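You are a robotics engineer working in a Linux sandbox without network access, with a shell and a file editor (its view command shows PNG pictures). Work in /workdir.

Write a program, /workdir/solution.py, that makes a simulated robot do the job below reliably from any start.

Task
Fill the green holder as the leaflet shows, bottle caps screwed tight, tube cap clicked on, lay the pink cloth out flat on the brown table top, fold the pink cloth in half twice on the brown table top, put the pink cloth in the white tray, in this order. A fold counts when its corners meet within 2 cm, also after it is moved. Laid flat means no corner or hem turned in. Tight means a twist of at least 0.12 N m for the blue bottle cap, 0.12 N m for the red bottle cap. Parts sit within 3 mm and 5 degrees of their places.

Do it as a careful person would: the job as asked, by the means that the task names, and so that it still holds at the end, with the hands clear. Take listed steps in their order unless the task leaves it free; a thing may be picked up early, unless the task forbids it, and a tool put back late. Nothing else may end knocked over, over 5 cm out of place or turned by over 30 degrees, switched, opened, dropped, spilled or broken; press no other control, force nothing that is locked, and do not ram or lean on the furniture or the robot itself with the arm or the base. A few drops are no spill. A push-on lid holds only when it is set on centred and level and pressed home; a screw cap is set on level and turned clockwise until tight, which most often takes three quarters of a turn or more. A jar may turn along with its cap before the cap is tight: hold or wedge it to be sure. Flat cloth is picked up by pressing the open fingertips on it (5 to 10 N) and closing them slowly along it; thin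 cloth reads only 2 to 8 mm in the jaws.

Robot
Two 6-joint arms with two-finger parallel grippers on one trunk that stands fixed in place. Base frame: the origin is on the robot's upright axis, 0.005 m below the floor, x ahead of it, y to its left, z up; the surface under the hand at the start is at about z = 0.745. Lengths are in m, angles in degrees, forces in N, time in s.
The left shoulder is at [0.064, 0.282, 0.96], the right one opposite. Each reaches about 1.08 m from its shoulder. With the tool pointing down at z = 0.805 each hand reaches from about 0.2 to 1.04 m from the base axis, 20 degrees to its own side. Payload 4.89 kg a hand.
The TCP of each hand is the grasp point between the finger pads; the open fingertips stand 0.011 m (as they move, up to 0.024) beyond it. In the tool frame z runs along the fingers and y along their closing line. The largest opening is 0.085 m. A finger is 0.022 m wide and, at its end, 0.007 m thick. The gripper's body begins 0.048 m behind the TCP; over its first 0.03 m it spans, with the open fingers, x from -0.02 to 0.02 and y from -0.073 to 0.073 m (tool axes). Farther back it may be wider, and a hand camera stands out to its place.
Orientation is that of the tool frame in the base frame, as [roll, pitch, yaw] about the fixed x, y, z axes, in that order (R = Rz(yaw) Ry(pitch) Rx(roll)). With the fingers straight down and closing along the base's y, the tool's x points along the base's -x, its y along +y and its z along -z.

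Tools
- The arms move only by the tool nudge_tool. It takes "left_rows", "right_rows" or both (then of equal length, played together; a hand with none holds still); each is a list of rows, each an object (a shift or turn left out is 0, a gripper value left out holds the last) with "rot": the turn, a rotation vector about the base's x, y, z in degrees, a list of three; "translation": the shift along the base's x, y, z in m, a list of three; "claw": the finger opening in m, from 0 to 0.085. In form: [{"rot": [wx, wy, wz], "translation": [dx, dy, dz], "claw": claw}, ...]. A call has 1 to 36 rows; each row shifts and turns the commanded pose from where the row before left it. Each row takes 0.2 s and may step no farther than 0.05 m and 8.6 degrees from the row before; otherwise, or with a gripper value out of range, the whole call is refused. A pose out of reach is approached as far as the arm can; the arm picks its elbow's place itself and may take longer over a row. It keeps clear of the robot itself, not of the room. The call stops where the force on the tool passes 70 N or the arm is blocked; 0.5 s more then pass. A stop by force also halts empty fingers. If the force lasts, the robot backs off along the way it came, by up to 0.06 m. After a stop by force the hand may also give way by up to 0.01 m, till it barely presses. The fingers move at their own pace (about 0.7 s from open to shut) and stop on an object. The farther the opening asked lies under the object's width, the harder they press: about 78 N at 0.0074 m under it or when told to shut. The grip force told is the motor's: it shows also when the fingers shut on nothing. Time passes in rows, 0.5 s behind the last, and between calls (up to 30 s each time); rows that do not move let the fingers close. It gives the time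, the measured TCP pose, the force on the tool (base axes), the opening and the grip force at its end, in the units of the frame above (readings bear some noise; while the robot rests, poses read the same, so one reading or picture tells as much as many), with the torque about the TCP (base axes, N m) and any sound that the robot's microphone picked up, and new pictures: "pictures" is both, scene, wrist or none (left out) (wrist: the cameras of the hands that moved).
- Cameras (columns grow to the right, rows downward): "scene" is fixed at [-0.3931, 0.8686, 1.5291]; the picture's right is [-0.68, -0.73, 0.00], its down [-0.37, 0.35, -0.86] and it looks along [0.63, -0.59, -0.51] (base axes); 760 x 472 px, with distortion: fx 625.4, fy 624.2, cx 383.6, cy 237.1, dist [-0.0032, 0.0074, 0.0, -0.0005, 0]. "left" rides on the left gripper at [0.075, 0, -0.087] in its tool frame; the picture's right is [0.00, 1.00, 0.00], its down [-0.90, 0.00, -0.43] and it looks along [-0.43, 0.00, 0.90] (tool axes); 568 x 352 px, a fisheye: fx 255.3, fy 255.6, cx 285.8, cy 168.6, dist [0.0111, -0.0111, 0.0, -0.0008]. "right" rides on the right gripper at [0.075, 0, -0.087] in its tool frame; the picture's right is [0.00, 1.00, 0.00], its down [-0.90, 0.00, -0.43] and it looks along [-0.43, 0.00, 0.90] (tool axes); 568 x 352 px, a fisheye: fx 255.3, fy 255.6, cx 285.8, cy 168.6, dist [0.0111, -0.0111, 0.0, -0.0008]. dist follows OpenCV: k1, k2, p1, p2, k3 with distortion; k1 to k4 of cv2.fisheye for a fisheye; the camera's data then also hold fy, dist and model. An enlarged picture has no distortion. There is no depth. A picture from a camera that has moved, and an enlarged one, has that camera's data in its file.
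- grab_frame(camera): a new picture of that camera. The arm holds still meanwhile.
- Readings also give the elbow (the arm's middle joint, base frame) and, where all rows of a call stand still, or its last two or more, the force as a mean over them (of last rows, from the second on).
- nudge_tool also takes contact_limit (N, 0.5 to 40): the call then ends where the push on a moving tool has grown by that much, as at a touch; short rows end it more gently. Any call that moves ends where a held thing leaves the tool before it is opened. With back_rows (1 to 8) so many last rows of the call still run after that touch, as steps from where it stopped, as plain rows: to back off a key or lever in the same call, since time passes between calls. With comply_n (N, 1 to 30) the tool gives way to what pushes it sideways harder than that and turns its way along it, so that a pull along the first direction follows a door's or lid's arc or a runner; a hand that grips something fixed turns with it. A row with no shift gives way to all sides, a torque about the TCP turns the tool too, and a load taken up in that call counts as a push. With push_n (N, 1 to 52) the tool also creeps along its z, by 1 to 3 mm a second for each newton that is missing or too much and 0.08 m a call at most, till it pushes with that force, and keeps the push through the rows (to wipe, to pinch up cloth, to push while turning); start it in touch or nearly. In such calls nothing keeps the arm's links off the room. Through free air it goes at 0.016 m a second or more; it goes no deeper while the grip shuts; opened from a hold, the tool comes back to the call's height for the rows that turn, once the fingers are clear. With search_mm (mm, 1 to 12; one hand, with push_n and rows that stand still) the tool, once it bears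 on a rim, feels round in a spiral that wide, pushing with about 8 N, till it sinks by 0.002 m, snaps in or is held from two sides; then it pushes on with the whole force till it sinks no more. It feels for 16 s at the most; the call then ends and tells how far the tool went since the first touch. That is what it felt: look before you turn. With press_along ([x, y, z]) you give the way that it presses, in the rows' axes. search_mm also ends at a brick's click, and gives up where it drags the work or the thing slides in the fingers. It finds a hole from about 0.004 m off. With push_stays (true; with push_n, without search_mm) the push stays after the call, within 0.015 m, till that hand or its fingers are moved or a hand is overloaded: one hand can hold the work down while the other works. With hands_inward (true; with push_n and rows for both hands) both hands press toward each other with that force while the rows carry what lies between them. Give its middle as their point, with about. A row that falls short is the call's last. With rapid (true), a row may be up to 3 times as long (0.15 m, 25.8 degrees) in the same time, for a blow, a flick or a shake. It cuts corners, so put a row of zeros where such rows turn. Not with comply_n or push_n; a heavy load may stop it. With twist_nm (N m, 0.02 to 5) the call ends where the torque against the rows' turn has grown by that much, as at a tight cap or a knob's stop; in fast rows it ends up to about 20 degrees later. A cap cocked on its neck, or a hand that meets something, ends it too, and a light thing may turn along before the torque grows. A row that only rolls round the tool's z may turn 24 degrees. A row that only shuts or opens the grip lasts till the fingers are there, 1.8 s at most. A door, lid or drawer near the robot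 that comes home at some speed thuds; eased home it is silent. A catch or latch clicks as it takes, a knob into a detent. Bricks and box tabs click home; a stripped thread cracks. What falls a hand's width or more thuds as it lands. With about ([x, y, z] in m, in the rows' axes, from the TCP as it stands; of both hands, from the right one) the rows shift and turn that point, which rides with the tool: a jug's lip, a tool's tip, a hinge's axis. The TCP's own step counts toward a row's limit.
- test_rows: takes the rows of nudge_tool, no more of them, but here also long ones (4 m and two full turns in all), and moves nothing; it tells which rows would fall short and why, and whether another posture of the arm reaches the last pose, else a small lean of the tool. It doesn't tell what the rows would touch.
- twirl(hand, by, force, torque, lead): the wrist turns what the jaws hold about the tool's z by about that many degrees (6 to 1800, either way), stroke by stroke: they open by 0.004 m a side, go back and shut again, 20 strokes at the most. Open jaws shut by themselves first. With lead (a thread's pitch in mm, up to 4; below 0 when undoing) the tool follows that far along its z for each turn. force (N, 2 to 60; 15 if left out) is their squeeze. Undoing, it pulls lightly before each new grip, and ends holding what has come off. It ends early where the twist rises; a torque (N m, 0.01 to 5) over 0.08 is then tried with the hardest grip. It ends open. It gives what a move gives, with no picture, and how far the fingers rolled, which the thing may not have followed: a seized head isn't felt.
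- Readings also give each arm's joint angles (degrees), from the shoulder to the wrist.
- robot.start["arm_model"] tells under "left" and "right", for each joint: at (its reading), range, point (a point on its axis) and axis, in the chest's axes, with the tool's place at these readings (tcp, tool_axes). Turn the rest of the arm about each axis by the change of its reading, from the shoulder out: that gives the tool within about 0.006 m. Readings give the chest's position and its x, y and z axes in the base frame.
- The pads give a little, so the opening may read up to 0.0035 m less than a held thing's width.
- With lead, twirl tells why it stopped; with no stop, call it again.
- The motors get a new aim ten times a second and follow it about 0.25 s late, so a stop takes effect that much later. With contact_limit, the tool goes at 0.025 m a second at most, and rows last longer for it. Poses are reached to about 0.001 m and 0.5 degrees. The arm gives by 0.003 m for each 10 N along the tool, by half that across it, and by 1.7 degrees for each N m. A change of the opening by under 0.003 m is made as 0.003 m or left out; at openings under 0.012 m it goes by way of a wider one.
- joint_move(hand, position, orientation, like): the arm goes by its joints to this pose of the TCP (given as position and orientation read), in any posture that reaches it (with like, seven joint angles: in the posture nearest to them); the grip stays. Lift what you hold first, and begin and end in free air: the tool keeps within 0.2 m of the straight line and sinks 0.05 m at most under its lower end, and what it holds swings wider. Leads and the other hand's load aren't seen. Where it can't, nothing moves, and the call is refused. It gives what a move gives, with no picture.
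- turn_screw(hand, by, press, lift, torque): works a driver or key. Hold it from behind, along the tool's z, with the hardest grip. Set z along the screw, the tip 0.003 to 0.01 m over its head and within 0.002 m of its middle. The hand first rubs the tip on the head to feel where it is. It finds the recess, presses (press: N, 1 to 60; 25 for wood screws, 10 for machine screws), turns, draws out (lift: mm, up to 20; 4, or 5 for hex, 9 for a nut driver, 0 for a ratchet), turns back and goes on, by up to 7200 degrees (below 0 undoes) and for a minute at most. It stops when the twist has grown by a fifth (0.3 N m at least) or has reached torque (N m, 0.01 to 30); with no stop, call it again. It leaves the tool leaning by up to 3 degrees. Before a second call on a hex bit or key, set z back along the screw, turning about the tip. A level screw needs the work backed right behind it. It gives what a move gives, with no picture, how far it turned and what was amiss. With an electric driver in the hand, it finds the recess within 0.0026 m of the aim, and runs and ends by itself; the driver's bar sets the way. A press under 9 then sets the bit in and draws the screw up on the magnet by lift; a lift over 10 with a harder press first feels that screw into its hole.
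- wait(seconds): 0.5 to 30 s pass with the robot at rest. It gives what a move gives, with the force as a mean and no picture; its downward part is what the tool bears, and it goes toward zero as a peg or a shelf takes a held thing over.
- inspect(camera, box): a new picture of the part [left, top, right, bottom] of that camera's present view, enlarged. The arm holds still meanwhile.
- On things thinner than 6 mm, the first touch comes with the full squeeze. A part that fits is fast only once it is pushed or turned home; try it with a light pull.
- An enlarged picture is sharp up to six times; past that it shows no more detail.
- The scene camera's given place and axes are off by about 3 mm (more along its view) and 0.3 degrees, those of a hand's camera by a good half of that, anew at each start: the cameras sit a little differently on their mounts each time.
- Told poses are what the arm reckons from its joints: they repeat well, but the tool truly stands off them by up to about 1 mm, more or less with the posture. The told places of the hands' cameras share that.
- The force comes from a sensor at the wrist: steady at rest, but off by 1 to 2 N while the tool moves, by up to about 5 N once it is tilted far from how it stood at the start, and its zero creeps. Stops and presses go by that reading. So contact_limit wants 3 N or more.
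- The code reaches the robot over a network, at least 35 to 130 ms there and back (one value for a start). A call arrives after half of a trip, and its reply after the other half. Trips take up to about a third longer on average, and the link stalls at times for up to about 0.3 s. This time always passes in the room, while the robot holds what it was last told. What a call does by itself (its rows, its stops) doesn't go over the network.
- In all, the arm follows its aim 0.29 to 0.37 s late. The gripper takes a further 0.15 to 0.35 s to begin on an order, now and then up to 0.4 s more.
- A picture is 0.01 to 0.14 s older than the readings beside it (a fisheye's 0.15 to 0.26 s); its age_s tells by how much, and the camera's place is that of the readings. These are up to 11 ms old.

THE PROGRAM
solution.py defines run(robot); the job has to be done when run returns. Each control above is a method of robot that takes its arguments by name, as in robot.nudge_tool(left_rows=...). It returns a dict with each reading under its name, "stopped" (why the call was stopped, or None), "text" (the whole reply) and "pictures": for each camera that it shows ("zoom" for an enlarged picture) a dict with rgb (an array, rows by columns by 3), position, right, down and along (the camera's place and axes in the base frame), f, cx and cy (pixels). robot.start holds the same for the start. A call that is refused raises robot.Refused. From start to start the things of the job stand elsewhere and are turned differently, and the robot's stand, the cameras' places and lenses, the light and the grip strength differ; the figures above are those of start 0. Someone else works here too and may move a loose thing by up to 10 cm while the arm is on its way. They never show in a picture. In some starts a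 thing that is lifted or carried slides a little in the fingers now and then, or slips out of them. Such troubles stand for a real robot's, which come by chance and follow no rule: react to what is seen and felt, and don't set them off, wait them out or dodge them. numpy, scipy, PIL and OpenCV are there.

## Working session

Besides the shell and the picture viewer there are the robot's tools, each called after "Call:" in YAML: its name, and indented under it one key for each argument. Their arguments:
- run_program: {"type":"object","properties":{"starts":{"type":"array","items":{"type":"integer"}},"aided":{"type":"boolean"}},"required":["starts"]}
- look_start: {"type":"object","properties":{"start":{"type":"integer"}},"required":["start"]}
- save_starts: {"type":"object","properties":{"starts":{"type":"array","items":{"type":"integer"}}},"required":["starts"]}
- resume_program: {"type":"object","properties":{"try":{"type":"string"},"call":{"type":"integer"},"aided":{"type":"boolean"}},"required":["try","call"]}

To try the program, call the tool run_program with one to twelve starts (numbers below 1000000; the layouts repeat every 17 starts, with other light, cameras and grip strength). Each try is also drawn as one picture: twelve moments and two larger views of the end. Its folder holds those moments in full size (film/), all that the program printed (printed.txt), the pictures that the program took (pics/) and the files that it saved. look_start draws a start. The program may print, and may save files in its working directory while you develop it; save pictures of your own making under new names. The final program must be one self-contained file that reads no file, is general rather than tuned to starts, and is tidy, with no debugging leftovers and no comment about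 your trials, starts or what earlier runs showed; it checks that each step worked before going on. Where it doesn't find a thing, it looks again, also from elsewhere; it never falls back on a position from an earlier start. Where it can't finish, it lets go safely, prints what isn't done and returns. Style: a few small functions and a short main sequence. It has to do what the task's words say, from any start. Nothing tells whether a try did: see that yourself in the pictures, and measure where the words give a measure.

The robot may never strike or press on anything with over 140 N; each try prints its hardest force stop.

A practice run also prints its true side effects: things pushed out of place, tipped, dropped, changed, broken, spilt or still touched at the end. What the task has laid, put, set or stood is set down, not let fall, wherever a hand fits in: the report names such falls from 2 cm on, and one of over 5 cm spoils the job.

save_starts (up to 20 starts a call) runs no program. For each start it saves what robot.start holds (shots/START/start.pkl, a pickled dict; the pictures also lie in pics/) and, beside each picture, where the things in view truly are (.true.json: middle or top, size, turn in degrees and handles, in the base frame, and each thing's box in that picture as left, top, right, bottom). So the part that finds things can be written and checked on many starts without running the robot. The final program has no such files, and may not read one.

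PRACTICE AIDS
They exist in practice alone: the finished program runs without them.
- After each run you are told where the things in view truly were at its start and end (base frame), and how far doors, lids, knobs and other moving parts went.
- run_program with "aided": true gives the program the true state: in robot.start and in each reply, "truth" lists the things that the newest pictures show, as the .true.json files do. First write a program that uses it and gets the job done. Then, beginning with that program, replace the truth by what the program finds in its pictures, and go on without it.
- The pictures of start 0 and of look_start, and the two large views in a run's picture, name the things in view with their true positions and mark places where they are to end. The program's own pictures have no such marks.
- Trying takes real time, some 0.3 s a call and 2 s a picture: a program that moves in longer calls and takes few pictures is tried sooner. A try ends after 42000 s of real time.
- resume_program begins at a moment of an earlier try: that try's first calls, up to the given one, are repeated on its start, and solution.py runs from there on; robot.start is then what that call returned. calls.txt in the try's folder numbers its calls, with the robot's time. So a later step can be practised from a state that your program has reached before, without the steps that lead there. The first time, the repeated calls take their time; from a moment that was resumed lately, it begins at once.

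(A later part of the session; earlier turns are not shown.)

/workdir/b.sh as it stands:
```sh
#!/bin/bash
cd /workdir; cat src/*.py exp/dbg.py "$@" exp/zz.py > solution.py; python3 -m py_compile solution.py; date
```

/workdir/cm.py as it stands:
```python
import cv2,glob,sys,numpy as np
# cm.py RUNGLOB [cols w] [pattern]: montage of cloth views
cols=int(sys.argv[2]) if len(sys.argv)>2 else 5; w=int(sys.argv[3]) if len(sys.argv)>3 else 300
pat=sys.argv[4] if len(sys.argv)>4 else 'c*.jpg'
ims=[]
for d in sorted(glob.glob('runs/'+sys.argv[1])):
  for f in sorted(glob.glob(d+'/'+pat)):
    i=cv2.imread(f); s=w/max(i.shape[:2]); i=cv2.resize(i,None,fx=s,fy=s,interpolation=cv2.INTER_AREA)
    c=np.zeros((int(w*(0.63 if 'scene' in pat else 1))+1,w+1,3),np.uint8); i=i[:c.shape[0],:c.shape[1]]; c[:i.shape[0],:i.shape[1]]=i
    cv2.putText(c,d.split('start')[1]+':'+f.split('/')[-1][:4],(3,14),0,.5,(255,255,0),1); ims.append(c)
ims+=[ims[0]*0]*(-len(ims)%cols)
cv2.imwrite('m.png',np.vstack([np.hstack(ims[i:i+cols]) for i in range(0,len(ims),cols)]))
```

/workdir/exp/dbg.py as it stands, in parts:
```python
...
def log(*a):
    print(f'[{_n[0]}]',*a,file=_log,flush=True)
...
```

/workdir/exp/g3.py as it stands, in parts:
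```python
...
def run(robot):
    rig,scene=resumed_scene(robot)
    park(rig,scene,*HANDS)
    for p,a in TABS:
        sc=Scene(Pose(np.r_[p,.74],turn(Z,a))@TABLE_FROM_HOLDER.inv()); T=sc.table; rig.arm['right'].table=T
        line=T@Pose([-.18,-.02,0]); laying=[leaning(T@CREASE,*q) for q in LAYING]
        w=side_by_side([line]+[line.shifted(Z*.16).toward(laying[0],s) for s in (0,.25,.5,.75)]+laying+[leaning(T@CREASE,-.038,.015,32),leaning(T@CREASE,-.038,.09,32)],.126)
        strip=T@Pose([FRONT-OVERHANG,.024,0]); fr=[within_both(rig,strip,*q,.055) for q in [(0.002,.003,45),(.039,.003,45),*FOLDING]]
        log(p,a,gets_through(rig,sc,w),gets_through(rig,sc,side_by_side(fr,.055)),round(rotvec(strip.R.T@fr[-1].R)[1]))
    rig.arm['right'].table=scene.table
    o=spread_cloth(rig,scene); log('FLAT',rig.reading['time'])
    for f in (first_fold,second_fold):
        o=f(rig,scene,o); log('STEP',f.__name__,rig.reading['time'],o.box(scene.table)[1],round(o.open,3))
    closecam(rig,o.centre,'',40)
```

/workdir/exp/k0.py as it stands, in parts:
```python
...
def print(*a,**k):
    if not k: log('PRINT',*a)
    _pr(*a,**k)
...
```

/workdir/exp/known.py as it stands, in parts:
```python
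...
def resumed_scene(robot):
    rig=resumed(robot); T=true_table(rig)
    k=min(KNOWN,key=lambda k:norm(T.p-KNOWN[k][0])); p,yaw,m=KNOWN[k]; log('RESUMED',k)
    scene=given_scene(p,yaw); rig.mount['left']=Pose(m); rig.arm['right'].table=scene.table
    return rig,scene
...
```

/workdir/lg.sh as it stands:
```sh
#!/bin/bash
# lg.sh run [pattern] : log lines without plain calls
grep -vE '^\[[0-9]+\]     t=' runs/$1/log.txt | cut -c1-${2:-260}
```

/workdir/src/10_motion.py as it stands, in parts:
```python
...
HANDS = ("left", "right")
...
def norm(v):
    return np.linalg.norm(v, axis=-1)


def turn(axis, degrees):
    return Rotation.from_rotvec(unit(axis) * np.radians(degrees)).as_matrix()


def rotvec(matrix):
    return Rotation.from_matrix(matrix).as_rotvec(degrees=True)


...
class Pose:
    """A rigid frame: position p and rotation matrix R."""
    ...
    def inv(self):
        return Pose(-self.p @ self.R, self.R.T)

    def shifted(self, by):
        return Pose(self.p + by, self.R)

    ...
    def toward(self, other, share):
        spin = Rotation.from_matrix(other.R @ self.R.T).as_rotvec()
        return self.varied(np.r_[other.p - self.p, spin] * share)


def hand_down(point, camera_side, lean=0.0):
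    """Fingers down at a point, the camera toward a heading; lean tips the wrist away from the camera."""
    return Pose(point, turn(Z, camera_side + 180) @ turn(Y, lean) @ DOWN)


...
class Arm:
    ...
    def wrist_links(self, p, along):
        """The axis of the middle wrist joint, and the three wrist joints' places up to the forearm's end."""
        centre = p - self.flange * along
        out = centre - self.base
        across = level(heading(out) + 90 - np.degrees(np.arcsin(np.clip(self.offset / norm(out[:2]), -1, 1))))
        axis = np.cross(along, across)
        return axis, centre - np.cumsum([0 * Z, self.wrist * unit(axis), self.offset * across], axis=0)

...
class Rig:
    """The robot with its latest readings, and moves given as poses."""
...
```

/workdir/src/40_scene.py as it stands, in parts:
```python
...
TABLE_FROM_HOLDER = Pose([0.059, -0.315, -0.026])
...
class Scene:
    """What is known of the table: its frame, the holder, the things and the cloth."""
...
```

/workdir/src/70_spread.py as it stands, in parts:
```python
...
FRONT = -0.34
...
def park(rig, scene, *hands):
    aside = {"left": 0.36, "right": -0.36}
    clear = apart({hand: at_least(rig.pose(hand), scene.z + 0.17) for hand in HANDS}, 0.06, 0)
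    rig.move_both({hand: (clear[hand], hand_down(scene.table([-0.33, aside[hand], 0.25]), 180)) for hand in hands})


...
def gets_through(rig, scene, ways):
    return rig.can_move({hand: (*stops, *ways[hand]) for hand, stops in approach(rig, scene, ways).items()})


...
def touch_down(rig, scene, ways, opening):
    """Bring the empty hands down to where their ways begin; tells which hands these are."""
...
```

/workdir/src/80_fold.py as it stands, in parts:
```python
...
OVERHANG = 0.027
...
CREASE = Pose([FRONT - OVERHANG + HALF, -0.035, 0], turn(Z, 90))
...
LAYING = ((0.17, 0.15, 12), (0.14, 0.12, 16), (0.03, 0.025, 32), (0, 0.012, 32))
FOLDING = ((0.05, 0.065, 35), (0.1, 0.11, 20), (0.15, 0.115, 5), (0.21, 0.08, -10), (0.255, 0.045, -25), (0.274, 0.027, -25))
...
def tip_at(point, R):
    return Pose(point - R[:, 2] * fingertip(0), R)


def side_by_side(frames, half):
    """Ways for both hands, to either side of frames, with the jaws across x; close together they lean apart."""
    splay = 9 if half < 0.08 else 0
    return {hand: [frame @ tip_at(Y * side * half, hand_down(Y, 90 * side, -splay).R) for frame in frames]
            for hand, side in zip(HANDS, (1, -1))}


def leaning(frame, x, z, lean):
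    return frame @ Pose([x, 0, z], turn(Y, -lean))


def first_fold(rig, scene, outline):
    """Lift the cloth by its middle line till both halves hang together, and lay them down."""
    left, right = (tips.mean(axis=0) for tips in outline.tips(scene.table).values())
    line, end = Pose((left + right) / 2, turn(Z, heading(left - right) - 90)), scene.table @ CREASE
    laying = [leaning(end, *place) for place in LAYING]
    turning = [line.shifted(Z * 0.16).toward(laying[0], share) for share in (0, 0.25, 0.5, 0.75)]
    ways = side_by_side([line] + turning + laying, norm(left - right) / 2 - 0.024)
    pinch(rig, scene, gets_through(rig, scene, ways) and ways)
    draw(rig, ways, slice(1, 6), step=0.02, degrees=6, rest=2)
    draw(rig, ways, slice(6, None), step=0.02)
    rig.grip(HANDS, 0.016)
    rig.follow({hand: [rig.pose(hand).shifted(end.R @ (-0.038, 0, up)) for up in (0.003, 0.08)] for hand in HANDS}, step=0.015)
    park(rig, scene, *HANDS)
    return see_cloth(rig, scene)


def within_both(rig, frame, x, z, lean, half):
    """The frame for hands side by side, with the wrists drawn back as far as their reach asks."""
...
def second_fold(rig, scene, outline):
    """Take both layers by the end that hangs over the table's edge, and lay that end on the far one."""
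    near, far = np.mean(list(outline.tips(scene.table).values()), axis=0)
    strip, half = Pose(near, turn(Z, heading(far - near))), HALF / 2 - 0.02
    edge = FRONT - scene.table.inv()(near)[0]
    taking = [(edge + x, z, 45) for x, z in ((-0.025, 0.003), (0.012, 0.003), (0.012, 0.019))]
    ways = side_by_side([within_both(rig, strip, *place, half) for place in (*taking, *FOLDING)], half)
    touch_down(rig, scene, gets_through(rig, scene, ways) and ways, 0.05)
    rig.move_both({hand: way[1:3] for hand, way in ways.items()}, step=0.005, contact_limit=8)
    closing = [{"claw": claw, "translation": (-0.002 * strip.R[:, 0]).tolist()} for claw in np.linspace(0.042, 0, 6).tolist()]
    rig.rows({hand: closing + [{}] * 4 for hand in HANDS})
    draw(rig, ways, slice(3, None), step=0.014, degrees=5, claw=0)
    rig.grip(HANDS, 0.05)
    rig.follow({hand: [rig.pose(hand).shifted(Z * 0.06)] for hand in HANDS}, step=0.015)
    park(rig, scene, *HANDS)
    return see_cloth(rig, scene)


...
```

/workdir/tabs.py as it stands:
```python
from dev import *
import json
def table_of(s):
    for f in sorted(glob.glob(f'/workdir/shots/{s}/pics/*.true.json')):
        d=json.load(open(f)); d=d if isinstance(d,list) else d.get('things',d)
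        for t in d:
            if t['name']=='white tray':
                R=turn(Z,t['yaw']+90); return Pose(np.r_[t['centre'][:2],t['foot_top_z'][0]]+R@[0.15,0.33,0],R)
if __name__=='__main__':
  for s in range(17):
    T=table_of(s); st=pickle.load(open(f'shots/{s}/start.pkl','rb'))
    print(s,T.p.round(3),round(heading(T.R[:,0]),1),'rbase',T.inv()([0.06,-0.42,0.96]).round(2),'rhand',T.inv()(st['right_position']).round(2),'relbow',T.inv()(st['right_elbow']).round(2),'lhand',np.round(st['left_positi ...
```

```bash
cd /workdir && python3 - <<'E'
import re
p='src/80_fold.py'; s=open(p).read()
s=s.replace('''    splay = 9 if half < 0.08 else 0
    return {hand: [frame @ tip_at(Y * side * half, hand_down(Y, 90 * side, -splay).R) for frame in frames]
            for hand, side in zip(HANDS, (1, -1))}''','''    tools = {side: hand_down(Y, 90 * side, -9) if half < 0.08 else hand_down(Y, 90) for side in (1, -1)}
    return {hand: [frame @ tip_at(Y * side * half, tools[side].R) for frame in frames] for hand, side in zip(HANDS, tools)}''')
s=s.replace('''    taking = [(edge + x, z, 45) for x, z in ((-0.025, 0.003), (0.012, 0.003), (0.012, 0.019))]
    ways = side_by_side([within_both(rig, strip, *place, half) for place in (*taking, *FOLDING)], half)
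    touch_down(rig, scene, gets_through(rig, scene, ways) and ways, 0.05)
''','''    for lean in (45, 40, 35, 30):
        taking = [(edge + x, z, lean) for x, z in ((-0.025, 0.003), (0.012, 0.003), (0.012, 0.019))]
        ways = side_by_side([within_both(rig, strip, *place, half) for place in (*taking, *FOLDING)], half)
        if gets_through(rig, scene, ways):
            break
    touch_down(rig, scene, ways, 0.05)
''')
open(p,'w').write(s)
p='exp/g3.py'; s=open(p).read()
s=s.replace('''fr=[within_both(rig,strip,*q,.055) for q in [(0.002,.003,45),(.039,.003,45),*FOLDING]]
        log(p,a,gets_through(rig,sc,w),gets_through(rig,sc,side_by_side(fr,.055)),round''','''
        for ln in (45,40,35,30):
            fr=[within_both(rig,strip,*q,.055) for q in [(0.002,.003,ln),(.039,.003,ln),*FOLDING]]
            if gets_through(rig,sc,side_by_side(fr,.055)): break
        log('TAB',p,a,gets_through(rig,sc,w),ln,round''')
open(p,'w').write(s)
E
./b.sh exp/k0.py exp/c0.py exp/res.py exp/known.py exp/g3.py
```

```text
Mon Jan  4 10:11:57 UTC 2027
```

Call:
resume_program:
  try: "runs/047_start10"
  call: 224
  aided: true

```text
start 10: the program ran to its end; ended at 681 s after 65 calls; force stops 0; side effects: none; picture: runs/051_start10/film.png
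truly, at the start (base frame, m): cleaner dropper bottle middle [0.646, 0.278, 0.777], turned -122.0 degrees; anti-static dropper bottle middle [0.571, 0.332, 0.777], turned -171.0 degrees; yellow dusting brush middle [0.522, 0.293, 0.744], turned 90.0 degrees; purple swab tube middle [0.527, 0.206, 0.773], turned 81.0 degrees; orange dust blower middle [0.648, -0.017, 0.783], turned -34.0 degrees; teal polishing block middle [0.588, 0.444, 0.763], turned 143.0 degrees; blue bottle cap middle [0.576, 0.174, 0.748], turned -175.0 degrees; red bottle cap middle [0.555, 0.037, 0.748], turned -148.0 degrees; white tube cap middle [0.656, 0.124, 0.745], turned 1.0 degrees; pink cloth middle [0.658, -0.137, 0.753], its own corners [[0.667, -0.08, 0.738], [0.727, -0.158, 0.738], [0.715, -0.253, 0.738], [0.602, -0.123, 0.742]], 29% lying open; brown table top top [0.774, -0.081, 0.737], turned -93.0 degrees; tray top [0.607, -0.403, 0.741], turned -93.0 degrees; white tray middle [0.607, -0.403, 0.747], turned -93.0 degrees; wiping kit leaflet middle [0.914, 0.103, 0.869], turned -92.0 degrees
truly, at the end (base frame, m): cleaner dropper bottle middle [0.734, 0.335, 0.781], turned -91.0 degrees; anti-static dropper bottle middle [0.732, 0.289, 0.781], turned -92.0 degrees; yellow dusting brush middle [0.73, 0.255, 0.798], turned 103.0 degrees; purple swab tube middle [0.729, 0.225, 0.777], turned 21.0 degrees; orange dust blower middle [0.727, 0.183, 0.787], turned -68.0 degrees; teal polishing block middle [0.724, 0.136, 0.767], turned 87.0 degrees; blue bottle cap middle [0.734, 0.335, 0.815], turned -70.0 degrees; red bottle cap middle [0.732, 0.289, 0.815], turned -32.0 degrees; white tube cap middle [0.729, 0.225, 0.811], turned -61.0 degrees; pink cloth middle [0.637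, -0.046, 0.741], its own corners [[0.705, 0.02, 0.745], [0.713, 0.021, 0.744], [0.707, 0.02, 0.741], [0.708, 0.02, 0.74]], 27% lying open; brown table top top [0.774, -0.081, 0.737], turned -93.0 degrees; tray top [0.607, -0.403, 0.741], turned -93.0 degrees; white tray middle [0.607, -0.403, 0.747], turned -93.0 degrees; wiping kit leaflet middle [0.914, 0.103, 0.869], turned -92.0 degrees
```

```bash
cd /workdir && ./lg.sh 051_start10 170 | grep -v OUTLINE; python3 cm.py '051*' 4 380
```

```text
[0] RESUMED 10
[2] NOGO left hand would fall short: row 16, 17, 18 (row 16: the arm would meet the robot's body; short by 0.009 m and 0.0 degrees; another posture of the arm reaches the
[3] NOGO left hand would fall short: row 15, 16, 17, 18 (row 15: the arm would meet the robot's body; short by 0.006 m and 0.0 degrees; another posture of the arm reaches
[4] NOGO right hand would fall short: row 6, 7, 8, 9, 10, 11, 12, 13, 14, 15, 16, 17, 18, 19, 20, 21, 22 (row 6: the arm would meet the robot's body; short by 0.063 m and
[5] NOGO left hand would fall short: row 16, 17, 18 (row 16: the arm would meet the robot's body; short by 0.009 m and 0.0 degrees; another posture of the arm reaches the
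[6] TAB [0.765, -0.073] 5 True 30 25
[8] TAB [0.804, -0.056] -6 True 45 25
[10] NOGO right hand would fall short: row 19, 20, 21 (row 19: joint 3 at its end (1 is at the shoulder); short by 0.006 m and 1.0 degrees; another posture of the arm rea
[10] TAB [0.955, -0.021] 3 False 45 10
[11] NOGO right hand would fall short: row 15 (row 15: the arm would meet the robot's body; short by 0.012 m and 0.0 degrees; another posture of the arm reaches the last 
[12] NOGO right hand would fall short: row 14, 15 (row 14: the arm would meet the robot's body; short by 0.007 m and 0.0 degrees; another posture of the arm reaches the l
[13] NOGO right hand would fall short: row 15 (row 15: the arm would meet the robot's body; short by 0.006 m and 0.0 degrees; another posture of the arm reaches the last 
[14] NOGO right hand would fall short: row 15 (row 15: the arm would meet the robot's body; short by 0.012 m and 0.0 degrees; another posture of the arm reaches the last 
[15] TAB [0.806, -0.13] -5 True 30 25
[17] TAB [0.774, -0.081] -3 True 45 25
[19] TAB [0.859, 0.049] 4 True 45 22
[21] TAB [0.781, -0.022] 5 True 45 25
[23] TAB [0.911, -0.059] 2 True 45 16
[26] CLOTH  [[-0.306, 0.155, 0.002], [-0.025, 0.123, 0.005], [-0.025, -0.15, 0.005], [-0.316, -0.141, 0.002]] 0.92 0.747
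[34] CLOTH  [[-0.311, 0.147, 0.002], [-0.017, 0.129, 0.002], [-0.029, -0.158, 0.005], [-0.325, -0.148, 0.002]] 0.98 0.745
[34] FLAT 621.4
[39] PINCH [('left', 0.002, 54.8, 0.7, 73, 0), ('right', 0.002, 54.3, 0.7, 104, 0)]
[43] CLOTH drawn [[-0.364, 0.095, -0.003], [-0.361, 0.097, 0.003], [-0.069, 0.097, 0.008], [-0.069, 0.097, 0.006]] 0.49 0.76
[48] CLOTH  [[-0.364, 0.095, -0.004], [-0.361, 0.098, 0.003], [-0.07, 0.097, 0.008], [-0.07, 0.097, 0.007]] 0.51 0.751
[48] STEP first_fold 651.8 [0.2988 0.1512] 0.485
[49] NOGO right hand would fall short: row 11, 12 (row 11: the arm would meet the robot's body; short by 0.019 m and 0.0 degrees; no clear posture reaches the last pose f
[50] NOGO left hand would fall short: row 10 (row 10: the arm would meet the robot's body; short by 0.006 m and 0.0 degrees; another posture of the arm reaches the last p
[56] CLOTH shut [[-0.343, 0.095, 0.023], [-0.35, 0.093, 0.033], [-0.07, 0.097, 0.008], [-0.07, 0.097, 0.007]] 0.49 0.769
[58] CLOTH drawn [[-0.087, 0.097, 0.032], [-0.082, 0.096, 0.041], [-0.07, 0.097, 0.009], [-0.07, 0.097, 0.007]] 0.26 0.777
[63] CLOTH  [[-0.072, 0.097, 0.009], [-0.064, 0.099, 0.008], [-0.07, 0.097, 0.005], [-0.069, 0.097, 0.004]] 0.27 0.755
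[63] STEP second_fold 680.4 [0.1549 0.1565] 0.26
[64] CLOTH  [[-0.072, 0.097, 0.009], [-0.064, 0.099, 0.008], [-0.07, 0.097, 0.005], [-0.069, 0.097, 0.004]] 0.27 0.755
```

View /workdir/m.png

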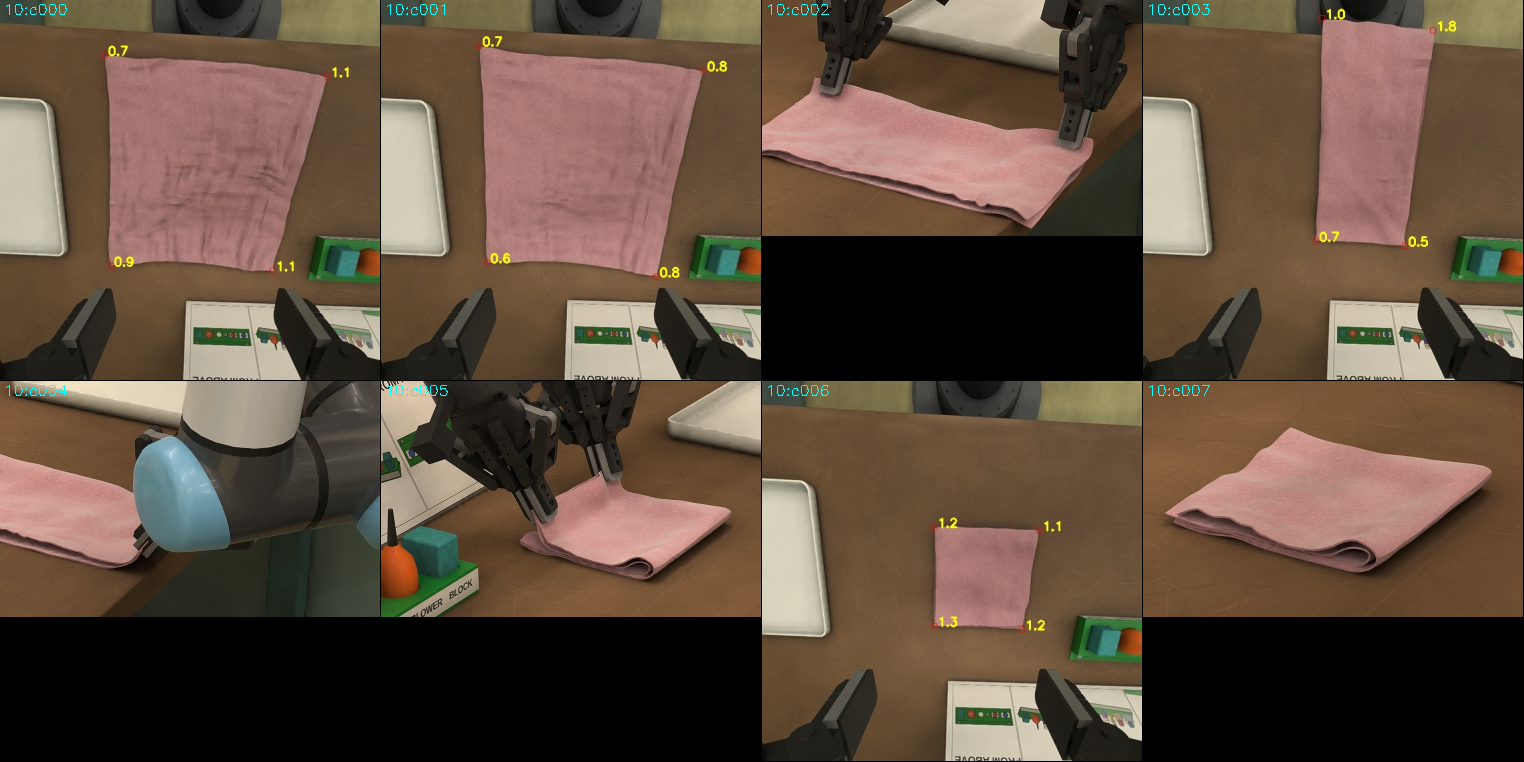

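```bash
cd /workdir && python3 - <<'E'
p='src/80_fold.py'; s=open(p).read()
s=s.replace('def side_by_side(frames, half):','def side_by_side(frames, half, splay=9):').replace('90 * side, -9)','90 * side, -splay)')
s=s.replace('''    laying = [leaning(end, *place) for place in LAYING]
''','''    half = norm(left - right) / 2 - 0.024
    laying = [within_both(rig, end, *place, half) for place in LAYING]
''').replace('turning + laying, norm(left - right) / 2 - 0.024)','turning + laying, half)')
open(p,'w').write(s)
E
cat > exp/g4.py <<'E'
TABS=[([.765,-.073],5),([.806,-.13],-5),([.774,-.089],-2),([.781,-.022],5),([.955,-.021],3)]
def run(robot):
    rig,scene=resumed_scene(robot)
    park(rig,scene,*HANDS)
    for p,a in TABS:
      for z in (.73,.755):
        sc=Scene(Pose(np.r_[p,z],turn(Z,a))@TABLE_FROM_HOLDER.inv()); T=sc.table; rig.arm['right'].table=T
        line=T@Pose([-.18,-.02,0]); laying=[within_both(rig,T@CREASE,*q,.126) for q in LAYING]
        w=side_by_side([line]+[line.shifted(Z*.16).toward(laying[0],s) for s in (0,.25,.5,.75)]+laying,.126)
        strip=T@Pose([FRONT-OVERHANG,.024,0]); res=[]
        for sp in (9,18,27):
            res.append(f'{sp}:')
            for ln in (45,35,25,15):
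                fr=[within_both(rig,strip,*q,.055) for q in [(0.002,.003,ln),(.039,.003,ln),*FOLDING]]
                if gets_through(rig,sc,side_by_side(fr,.055,sp)): res.append(ln)
        log('TAB',p,a,z,gets_through(rig,sc,w),round(rotvec((T@CREASE).R.T@laying[0].R)[1]),*res)
E
./b.sh exp/k0.py exp/c0.py exp/res.py exp/known.py exp/g4.py; python3 tabs.py | cut -c1-40
```

```text
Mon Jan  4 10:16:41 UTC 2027
0 [ 0.765 -0.073  0.745] 5.0 rbase [-0.7
1 [ 0.911 -0.059  0.745] 2.0 rbase [-0.8
2 [ 0.832 -0.052  0.745] -1.0 rbase [-0.
3 [ 0.781 -0.022  0.736] 5.0 rbase [-0.7
4 [0.859 0.049 0.74 ] 4.0 rbase [-0.83 -
5 [ 0.829 -0.088  0.749] -3.0 rbase [-0.
6 [ 0.804 -0.056  0.742] -6.0 rbase [-0.
7 [ 0.822 -0.083  0.737] 1.0 rbase [-0.7
8 [ 0.955 -0.021  0.733] 3.0 rbase [-0.9
9 [ 0.806 -0.13   0.74 ] -5.0 rbase [-0.
10 [ 0.774 -0.081  0.737] -3.0 rbase [-0
11 [ 0.775 -0.09   0.73 ] -2.0 rbase [-0
12 [ 0.887 -0.048  0.747] 3.0 rbase [-0.
13 [ 0.811 -0.099  0.749] 0.0 rbase [-0.
14 [0.858 0.023 0.746] 6.0 rbase [-0.84 
15 [ 0.806 -0.02   0.742] -4.0 rbase [-0
16 [ 0.916 -0.018  0.749] 2.0 rbase [-0.
```

Call:
resume_program:
  try: "runs/047_start10"
  call: 224
  aided: true

```text
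start 10: the program ran to its end; ended at 621 s after 132 calls; force stops 0; side effects: none; picture: runs/052_start10/film.png
truly, at the start (base frame, m): cleaner dropper bottle middle [0.646, 0.278, 0.777], turned -122.0 degrees; anti-static dropper bottle middle [0.571, 0.332, 0.777], turned -171.0 degrees; yellow dusting brush middle [0.522, 0.293, 0.744], turned 90.0 degrees; purple swab tube middle [0.527, 0.206, 0.773], turned 81.0 degrees; orange dust blower middle [0.648, -0.017, 0.783], turned -34.0 degrees; teal polishing block middle [0.588, 0.444, 0.763], turned 143.0 degrees; blue bottle cap middle [0.576, 0.174, 0.748], turned -175.0 degrees; red bottle cap middle [0.555, 0.037, 0.748], turned -148.0 degrees; white tube cap middle [0.656, 0.124, 0.745], turned 1.0 degrees; pink cloth middle [0.658, -0.137, 0.753], its own corners [[0.667, -0.08, 0.738], [0.727, -0.158, 0.738], [0.715, -0.253, 0.738], [0.602, -0.123, 0.742]], 29% lying open; brown table top top [0.774, -0.081, 0.737], turned -93.0 degrees; tray top [0.607, -0.403, 0.741], turned -93.0 degrees; white tray middle [0.607, -0.403, 0.747], turned -93.0 degrees; wiping kit leaflet middle [0.914, 0.103, 0.869], turned -92.0 degrees
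truly, at the end (base frame, m): cleaner dropper bottle middle [0.734, 0.335, 0.781], turned -91.0 degrees; anti-static dropper bottle middle [0.732, 0.289, 0.781], turned -92.0 degrees; yellow dusting brush middle [0.73, 0.255, 0.798], turned 103.0 degrees; purple swab tube middle [0.729, 0.225, 0.777], turned 21.0 degrees; orange dust blower middle [0.727, 0.183, 0.787], turned -68.0 degrees; teal polishing block middle [0.724, 0.136, 0.767], turned 87.0 degrees; blue bottle cap middle [0.734, 0.335, 0.815], turned -70.0 degrees; red bottle cap middle [0.732, 0.289, 0.815], turned -32.0 degrees; white tube cap middle [0.729, 0.225, 0.811], turned -61.0 degrees; pink cloth middle [0.601, -0.076, 0.739], its own corners [[0.474, 0.089, 0.738], [0.753, 0.043, 0.741], [0.74, -0.229, 0.741], [0.45, -0.206, 0.738]], 92% lying open; brown table top top [0.774, -0.081, 0.737], turned -93.0 degrees; tray top [0.607, -0.403, 0.741], turned -93.0 degrees; white tray middle [0.607, -0.403, 0.747], turned -93.0 degrees
```

```bash
cd /workdir && ./lg.sh 052_start10 170 | grep -E "TAB|CRASH|Error"
```

```text
[14] TAB [0.765, -0.073] 5 0.73 True -12 9: 18: 27:
[27] TAB [0.765, -0.073] 5 0.755 True -12 9: 18: 27:
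[40] TAB [0.806, -0.13] -5 0.73 True -12 9: 25 15 18: 25 15 27: 25 15
[53] TAB [0.806, -0.13] -5 0.755 True -12 9: 45 35 25 15 18: 35 25 15 27: 25 15
[66] TAB [0.774, -0.089] -2 0.73 True -12 9: 15 18: 15 27: 15
[79] TAB [0.774, -0.089] -2 0.755 True -12 9: 45 35 15 18: 15 27: 15
[92] TAB [0.781, -0.022] 5 0.73 True -12 9: 35 25 15 18: 35 25 15 27: 35 25 15
[105] TAB [0.781, -0.022] 5 0.755 True -12 9: 45 35 25 15 18: 25 15 27: 25 15
[118] TAB [0.955, -0.021] 3 0.73 True -27 9: 45 35 25 15 18: 45 35 25 15 27: 45 35 25 15
[131] TAB [0.955, -0.021] 3 0.755 True -27 9: 45 35 25 15 18: 45 35 25 15 27: 45 35 25 15
```

```bash
cd /workdir && ./lg.sh 052_start10 200 | sed -n 2,38p | sed -E 's/would fall short: //; s/the arm would meet//; s/; (another|no clear).*//' ; python3 - <<'E'
from dev import *
rig=Rig(FakeRobot)
for p,a in [([.765,-.073],5),([.806,-.13],-5),([.781,-.022],5)]:
    T=Pose(np.r_[p,.73],turn(Z,a)); strip=T@Pose([FRONT-OVERHANG,.024,0])
    for ln in (45,25):
        w=side_by_side([leaning(strip,0.002,.003,ln)],.055,9)
        print(p,ln,[ (h[0],w[h][0].p.round(3).tolist(),rig.arm[h].wrist_links(w[h][0].p,w[h][0].R[:,2])[1].round(3).tolist()) for h in HANDS])
E
```

```text
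[2] NOGO left hand row 15, 16, 17, 18 (row 15:  the robot's body; short by 0.011 m and 0.0 degrees
[3] NOGO left hand row 15, 16, 17, 18 (row 15:  the robot's body; short by 0.007 m and 0.0 degrees
[4] NOGO left hand row 14, 15, 16, 17, 18 (row 14:  the robot's body; short by 0.006 m and 0.0 degrees
[5] NOGO left hand row 15 (row 15:  the robot's body; short by 0.011 m and 0.0 degrees
[6] NOGO left hand row 13, 14, 15, 16, 17, 18, 19 (row 13:  the robot's body; short by 0.012 m and 0.0 degrees
[7] NOGO left hand row 13, 14, 15, 16, 17, 18, 19 (row 13:  the robot's body; short by 0.007 m and 0.0 degrees
[8] NOGO left hand row 12, 13, 14, 15, 16, 17, 18, 19 (row 12:  the robot's body; short by 0.006 m and 0.0 degrees
[9] NOGO left hand row 13, 14, 15, 16 (row 13:  the robot's body; short by 0.012 m and 0.0 degrees
[10] NOGO left hand row 11, 12, 13, 14, 15, 16, 17, 18, 19 (row 11:  the robot's body; short by 0.005 m and 0.0 degrees
[11] NOGO left hand row 12, 13, 14, 15, 16, 17, 18, 19 (row 12:  the robot's body; short by 0.018 m and 0.0 degrees
[12] NOGO left hand row 11, 12, 13, 14, 15, 16, 17, 18, 19 (row 11:  the robot's body; short by 0.008 m and 0.0 degrees
[13] NOGO left hand row 11, 12, 13, 14, 15, 16 (row 11:  the robot's body; short by 0.005 m and 0.0 degrees
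[14] TAB [0.765, -0.073] 5 0.73 True -12 9: 18: 27:
[15] NOGO right hand row 6, 7, 8, 9, 10, 11, 12, 13, 14, 15, 16, 17, 18, 19, 20, 21 (row 6:  the robot's body; short by 0.057 m and 29.0 degrees
[16] NOGO right hand row 6, 7, 8, 9, 10, 11, 12, 13, 14, 15, 16, 17, 18, 19, 20, 21 (row 6:  the robot's body; short by 0.052 m and 25.0 degrees
[17] NOGO right hand row 6, 7, 8, 9, 10, 11, 12, 13, 14, 15, 16, 17, 18, 19, 20, 21 (row 6:  the robot's body; short by 0.063 m and 32.0 degrees
[18] NOGO right hand row 6, 7, 8, 9, 10, 11, 12, 13, 14, 15, 16, 17 (row 6:  the robot's body; short by 0.057 m and 29.0 degrees
[19] NOGO left hand row 15, 16, 17, 18 (row 15:  the robot's body; short by 0.007 m and 0.0 degrees
[20] NOGO left hand row 16, 17, 18 (row 16:  the robot's body; short by 0.012 m and 0.0 degrees
[21] NOGO left hand row 15, 16, 17, 18 (row 15:  the robot's body; short by 0.011 m and 0.0 degrees
[22] NOGO left hand row 15 (row 15:  the robot's body; short by 0.007 m and 0.0 degrees
[23] NOGO left hand row 13, 14, 15, 16, 17, 18 (row 13:  the robot's body; short by 0.006 m and 0.0 degrees
[24] NOGO left hand row 14, 15, 16, 17, 18 (row 14:  the robot's body; short by 0.012 m and 0.0 degrees
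[25] NOGO left hand row 13, 14, 15, 16, 17, 18 (row 13:  the robot's body; short by 0.011 m and 0.0 degrees
[26] NOGO left hand row 13, 14, 15, 16 (row 13:  the robot's body; short by 0.006 m and 0.0 degrees
[27] TAB [0.765, -0.073] 5 0.755 True -12 9: 18: 27:
[28] NOGO right hand row 15 (row 15:  the robot's body; short by 0.006 m and 0.0 degrees
[29] NOGO right hand row 14, 15 (row 14:  the robot's body; short by 0.006 m and 0.0 degrees
[32] NOGO right hand row 14, 15, 16 (row 14:  the robot's body; short by 0.005 m and 0.0 degrees
[33] NOGO right hand row 6, 7, 13, 14, 15 (row 6:  the robot's body; short by 0.051 m and 22.0 degrees
[36] NOGO right hand row 6, 7, 8, 9, 10, 11, 12, 13, 14, 15, 16, 17, 18, 19, 20 (row 6:  the robot's body; short by 0.065 m and 31.0 degrees
[37] NOGO right hand row 6, 7, 8, 9, 10, 11, 12, 13, 14, 15, 16, 17, 18, 19, 20 (row 6:  the robot's body; short by 0.073 m and 35.0 degrees
[40] TAB [0.806, -0.13] -5 0.73 True -12 9: 25 15 18: 25 15 27: 25 15
[45] NOGO right hand row 15 (row 15:  the robot's body; short by 0.006 m and 0.0 degrees
[49] NOGO right hand row 6, 7, 8, 9, 10, 11, 12, 13, 14, 15, 16, 17, 18, 19, 20 (row 6:  the robot's body; short by 0.062 m and 31.0 degrees
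[50] NOGO right hand row 6, 7, 8, 9, 10, 11, 12, 13, 14, 15, 16, 17, 18, 19 (row 6:  the robot's body; short by 0.058 m and 29.0 degrees
[53] TAB [0.806, -0.13] -5 0.755 True -12 9: 45 35 25 15 18: 35 25 15 27: 25 15
[0.765, -0.073] 45 [('l', [0.377, -0.024, 0.75], [[0.205, -0.001, 0.919], [0.157, 0.065, 0.861], [0.265, 0.144, 0.861]]), ('r', [0.387, -0.141, 0.75], [[0.222, -0.193, 0.919], [0.159, -0.224, 0.848], [0.217, -0.345, 0.848]])]
[0.765, -0.073] 25 [('l', [0.384, -0.023, 0.755], [[0.28, 0.006, 0.972], [0.216, 0.071, 0.932], [0.311, 0.165, 0.932]]), ('r', [0.394, -0.14, 0.755], [[0.297, -0.187, 0.972], [0.213, -0.219, 0.927], [0.261, -0.344, 0.927]])]
[0.806, -0.13] 45 [('l', [0.433, -0.014, 0.75], [[0.268, 0.038, 0.919], [0.214, 0.089, 0.851], [0.306, 0.186, 0.851]]), ('r', [0.422, -0.131, 0.75], [[0.251, -0.154, 0.919], [0.188, -0.191, 0.85], [0.255, -0.307, 0.85]])]
[0.806, -0.13] 25 [('l', [0.439, -0.015, 0.755], [[0.342, 0.032, 0.972], [0.271, 0.087, 0.928], [0.353, 0.193, 0.928]]), ('r', [0.429, -0.132, 0.755], [[0.325, -0.161, 0.972], [0.243, -0.196, 0.927], [0.296, -0.319, 0.927]])]
[0.781, -0.022] 45 [('l', [0.393, 0.027, 0.75], [[0.221, 0.05, 0.919], [0.168, 0.108, 0.857], [0.266, 0.199, 0.857]]), ('r', [0.403, -0.09, 0.75], [[0.238, -0.142, 0.919], [0.179, -0.182, 0.849], [0.253, -0.293, 0.849]])]
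[0.781, -0.022] 25 [('l', [0.4, 0.028, 0.755], [[0.296, 0.057, 0.972], [0.225, 0.114, 0.93], [0.31, 0.218, 0.93]]), ('r', [0.41, -0.089, 0.755], [[0.313, -0.136, 0.972], [0.234, -0.178, 0.927], [0.296, -0.296, 0.927]])]
```

View /workdir/runs/051_start10/film.png

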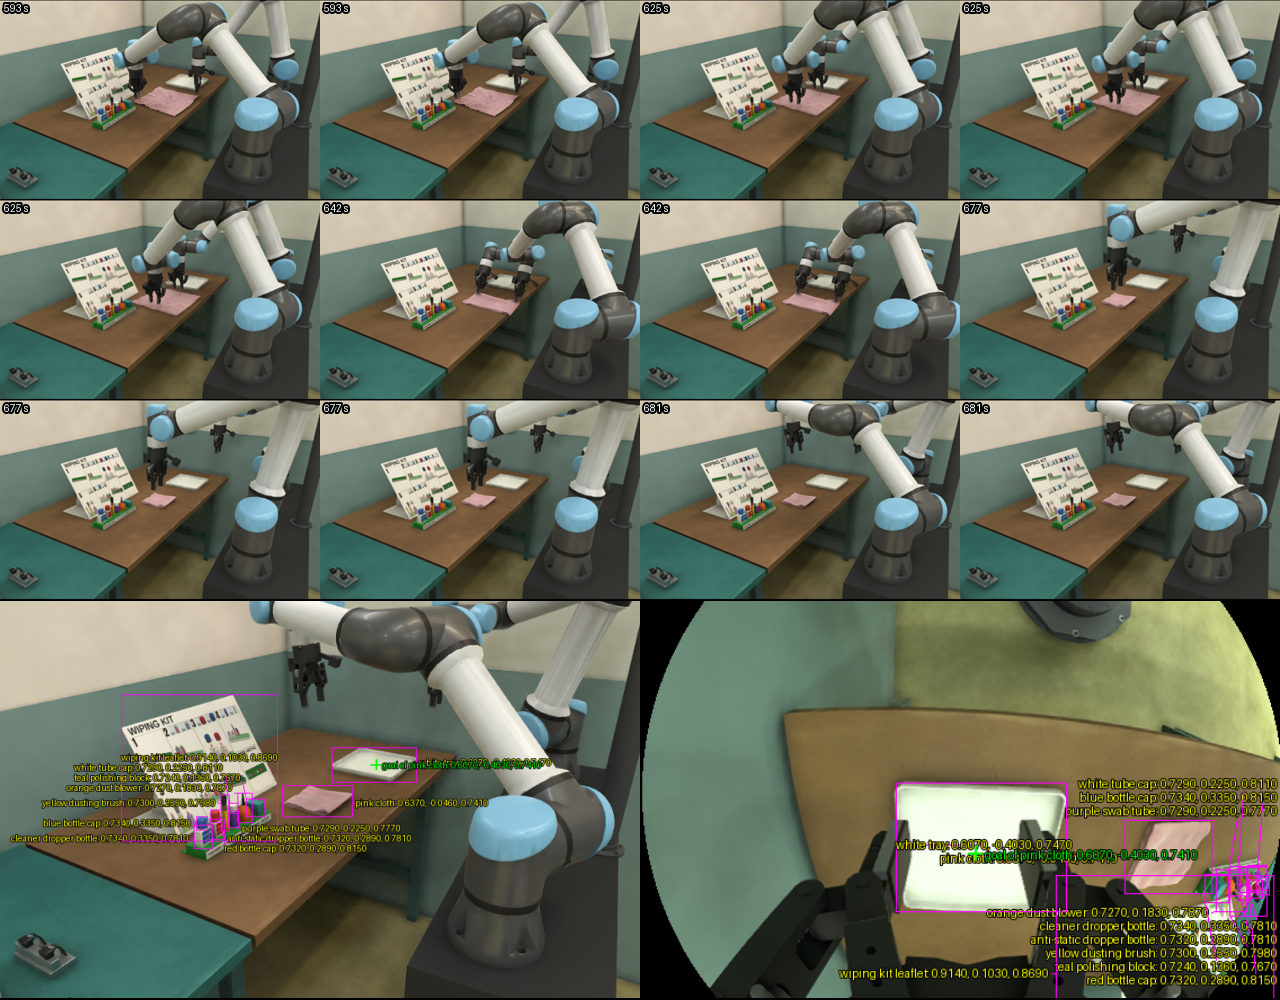

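```bash
cd /workdir && python3 - <<'E'
p='src/80_fold.py'; s=open(p).read()
s=s.replace('def side_by_side(frames, half, splay=9):','def side_by_side(frames, half, tilt=0):').replace('90 * side, -splay)','90 * side, tilt * side - 9)')
open(p,'w').write(s)
E
cat > exp/g4.py <<'E'
TABS=[([.765,-.073],5),([.806,-.13],-5),([.774,-.089],-2),([.781,-.022],5)]
def run(robot):
    rig,scene=resumed_scene(robot)
    park(rig,scene,*HANDS)
    for p,a in TABS:
      for z,y in ((.73,.024),(.755,.024),(.73,.06),(.73,-.01)):
        sc=Scene(Pose(np.r_[p,z],turn(Z,a))@TABLE_FROM_HOLDER.inv()); T=sc.table; rig.arm['right'].table=T
        strip=T@Pose([FRONT-OVERHANG,y,0]); res=[]
        for sp in (-9,0,9,18):
            res.append(f'{sp}:')
            for ln in (35,28,20):
                fr=[within_both(rig,strip,*q,.055) for q in [(0.002,.003,ln),(.039,.003,ln),(.05,.065,ln),*FOLDING[1:]]]
                if gets_through(rig,sc,side_by_side(fr,.055,sp)): res.append(ln)
        log('TAB',p,a,z,y,*res)
E
./b.sh exp/k0.py exp/c0.py exp/res.py exp/known.py exp/g4.py
```

```text
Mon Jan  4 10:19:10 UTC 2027
```

Call:
resume_program:
  try: "runs/047_start10"
  call: 224
  aided: true

```text
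start 10: the program ran to its end; ended at 630 s after 194 calls; force stops 0; side effects: none; picture: runs/053_start10/film.png
truly, at the start (base frame, m): cleaner dropper bottle middle [0.646, 0.278, 0.777], turned -122.0 degrees; anti-static dropper bottle middle [0.571, 0.332, 0.777], turned -171.0 degrees; yellow dusting brush middle [0.522, 0.293, 0.744], turned 90.0 degrees; purple swab tube middle [0.527, 0.206, 0.773], turned 81.0 degrees; orange dust blower middle [0.648, -0.017, 0.783], turned -34.0 degrees; teal polishing block middle [0.588, 0.444, 0.763], turned 143.0 degrees; blue bottle cap middle [0.576, 0.174, 0.748], turned -175.0 degrees; red bottle cap middle [0.555, 0.037, 0.748], turned -148.0 degrees; white tube cap middle [0.656, 0.124, 0.745], turned 1.0 degrees; pink cloth middle [0.658, -0.137, 0.753], its own corners [[0.667, -0.08, 0.738], [0.727, -0.158, 0.738], [0.715, -0.253, 0.738], [0.602, -0.123, 0.742]], 29% lying open; brown table top top [0.774, -0.081, 0.737], turned -93.0 degrees; tray top [0.607, -0.403, 0.741], turned -93.0 degrees; white tray middle [0.607, -0.403, 0.747], turned -93.0 degrees; wiping kit leaflet middle [0.914, 0.103, 0.869], turned -92.0 degrees
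truly, at the end (base frame, m): cleaner dropper bottle middle [0.734, 0.335, 0.781], turned -91.0 degrees; anti-static dropper bottle middle [0.732, 0.289, 0.781], turned -92.0 degrees; yellow dusting brush middle [0.73, 0.255, 0.798], turned 103.0 degrees; purple swab tube middle [0.729, 0.225, 0.777], turned 21.0 degrees; orange dust blower middle [0.727, 0.183, 0.787], turned -68.0 degrees; teal polishing block middle [0.724, 0.136, 0.767], turned 87.0 degrees; blue bottle cap middle [0.734, 0.335, 0.815], turned -70.0 degrees; red bottle cap middle [0.732, 0.289, 0.815], turned -32.0 degrees; white tube cap middle [0.729, 0.225, 0.811], turned -61.0 degrees; pink cloth middle [0.601, -0.076, 0.739], its own corners [[0.474, 0.089, 0.738], [0.753, 0.043, 0.741], [0.74, -0.229, 0.741], [0.45, -0.206, 0.738]], 92% lying open; brown table top top [0.774, -0.081, 0.737], turned -93.0 degrees; tray top [0.607, -0.403, 0.741], turned -93.0 degrees; white tray middle [0.607, -0.403, 0.747], turned -93.0 degrees
```

```bash
cd /workdir && ./lg.sh 053_start10 170 | grep -E "TAB|CRASH|Error"
```

```text
[13] TAB [0.765, -0.073] 5 0.73 0.024 -9: 0: 9: 18:
[25] TAB [0.765, -0.073] 5 0.755 0.024 -9: 20 0: 9: 18:
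[37] TAB [0.765, -0.073] 5 0.73 0.06 -9: 20 0: 20 9: 20 18: 20
[49] TAB [0.765, -0.073] 5 0.73 -0.01 -9: 0: 9: 18:
[61] TAB [0.806, -0.13] -5 0.73 0.024 -9: 28 20 0: 28 20 9: 28 20 18:
[73] TAB [0.806, -0.13] -5 0.755 0.024 -9: 35 28 20 0: 35 28 20 9: 35 28 20 18:
[85] TAB [0.806, -0.13] -5 0.73 0.06 -9: 35 28 20 0: 35 28 20 9: 35 28 20 18: 35 28 20
[97] TAB [0.806, -0.13] -5 0.73 -0.01 -9: 0: 9: 18:
[109] TAB [0.774, -0.089] -2 0.73 0.024 -9: 20 0: 20 9: 20 18: 20
[121] TAB [0.774, -0.089] -2 0.755 0.024 -9: 35 20 0: 35 20 9: 20 18: 20
[133] TAB [0.774, -0.089] -2 0.73 0.06 -9: 35 28 20 0: 35 28 20 9: 35 28 20 18: 35 28 20
[145] TAB [0.774, -0.089] -2 0.73 -0.01 -9: 0: 9: 18:
[157] TAB [0.781, -0.022] 5 0.73 0.024 -9: 35 28 20 0: 35 28 20 9: 35 28 20 18: 35 28 20
[169] TAB [0.781, -0.022] 5 0.755 0.024 -9: 28 20 0: 35 28 20 9: 28 20 18: 28 20
[181] TAB [0.781, -0.022] 5 0.73 0.06 -9: 35 28 20 0: 35 28 20 9: 35 28 20 18: 35 28 20
[193] TAB [0.781, -0.022] 5 0.73 -0.01 -9: 20 0: 20 9: 20 18: 20
```

```bash
cd /workdir && cat > exp/g4.py <<'E'
def run(robot):
    rig,scene=resumed_scene(robot)
    park(rig,scene,*HANDS)
    sc=Scene(Pose([.765,-.073,.745],turn(Z,5))@TABLE_FROM_HOLDER.inv()); T=sc.table; rig.arm['right'].table=T
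    for hand,side in (('left',1),('right',-1)):
     for y in (.024,.06):
      strip=T@Pose([FRONT-OVERHANG,y,0])
      for flip in (0,180):
        res=[]
        for sp in (-9,9,27,45):
            res.append(f'{sp}:')
            for ln in (45,35,25):
                way=[leaning(strip,*q)@tip_at(Y*side*.055,hand_down(Y,90*side,-sp).R@turn(Z,flip)) for q in [(0.002,.003,ln),(.039,.003,ln)]]
                if gets_through(rig,sc,{hand:way}): res.append(ln)
        log('TAB',hand,y,flip,*res)
E
./b.sh exp/k0.py exp/c0.py exp/res.py exp/known.py exp/g4.py
```

```text
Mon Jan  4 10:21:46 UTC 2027
```

Call:
resume_program:
  try: "runs/047_start10"
  call: 224
  aided: true

```text
start 10: the program ran to its end; ended at 608 s after 98 calls; force stops 0; side effects: none; picture: runs/054_start10/film.png
truly, at the start (base frame, m): cleaner dropper bottle middle [0.646, 0.278, 0.777], turned -122.0 degrees; anti-static dropper bottle middle [0.571, 0.332, 0.777], turned -171.0 degrees; yellow dusting brush middle [0.522, 0.293, 0.744], turned 90.0 degrees; purple swab tube middle [0.527, 0.206, 0.773], turned 81.0 degrees; orange dust blower middle [0.648, -0.017, 0.783], turned -34.0 degrees; teal polishing block middle [0.588, 0.444, 0.763], turned 143.0 degrees; blue bottle cap middle [0.576, 0.174, 0.748], turned -175.0 degrees; red bottle cap middle [0.555, 0.037, 0.748], turned -148.0 degrees; white tube cap middle [0.656, 0.124, 0.745], turned 1.0 degrees; pink cloth middle [0.658, -0.137, 0.753], its own corners [[0.667, -0.08, 0.738], [0.727, -0.158, 0.738], [0.715, -0.253, 0.738], [0.602, -0.123, 0.742]], 29% lying open; brown table top top [0.774, -0.081, 0.737], turned -93.0 degrees; tray top [0.607, -0.403, 0.741], turned -93.0 degrees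; white tray middle [0.607, -0.403, 0.747], turned -93.0 degrees; wiping kit leaflet middle [0.914, 0.103, 0.869], turned -92.0 degrees
truly, at the end (base frame, m): cleaner dropper bottle middle [0.734, 0.335, 0.781], turned -91.0 degrees; anti-static dropper bottle middle [0.732, 0.289, 0.781], turned -92.0 degrees; yellow dusting brush middle [0.73, 0.255, 0.798], turned 103.0 degrees; purple swab tube middle [0.729, 0.225, 0.777], turned 21.0 degrees; orange dust blower middle [0.727, 0.183, 0.787], turned -68.0 degrees; teal polishing block middle [0.724, 0.136, 0.767], turned 87.0 degrees; blue bottle cap middle [0.734, 0.335, 0.815], turned -70.0 degrees; red bottle cap middle [0.732, 0.289, 0.815], turned -32.0 degrees; white tube cap middle [0.729, 0.225, 0.811], turned -61.0 degrees; pink cloth middle [0.601, -0.076, 0.739], its own corners [[0.474, 0.089, 0.738], [0.753, 0.043, 0.741], [0.74, -0.229, 0.741], [0.45, -0.206, 0.738]], 92% lying open; brown table top top [0.774, -0.081, 0.737], turned -93.0 degrees; tray top [0.607, -0.403, 0.741], turned -93.0 degrees; white tray middle [0.607, -0.403, 0.747], turned -93.0 degrees
```

```bash
cd /workdir && ./lg.sh 054_start10 170 | grep -E "TAB|CRASH|Error"
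```

```text
[13] TAB left 0.024 0 -9: 45 35 25 9: 45 35 25 27: 35 25 45: 25
[25] TAB left 0.024 180 -9: 45 35 25 9: 45 35 25 27: 35 25 45: 25
[37] TAB left 0.06 0 -9: 45 35 25 9: 45 35 25 27: 35 25 45: 25
[49] TAB left 0.06 180 -9: 45 35 25 9: 45 35 25 27: 35 25 45: 25
[61] TAB right 0.024 0 -9: 45 35 25 9: 45 35 25 27: 25 45: 25
[73] TAB right 0.024 180 -9: 45 35 25 9: 45 35 25 27: 25 45: 25
[85] TAB right 0.06 0 -9: 45 35 25 9: 45 35 25 27: 35 25 45: 25
[97] TAB right 0.06 180 -9: 45 35 25 9: 45 35 25 27: 35 25 45: 25
```

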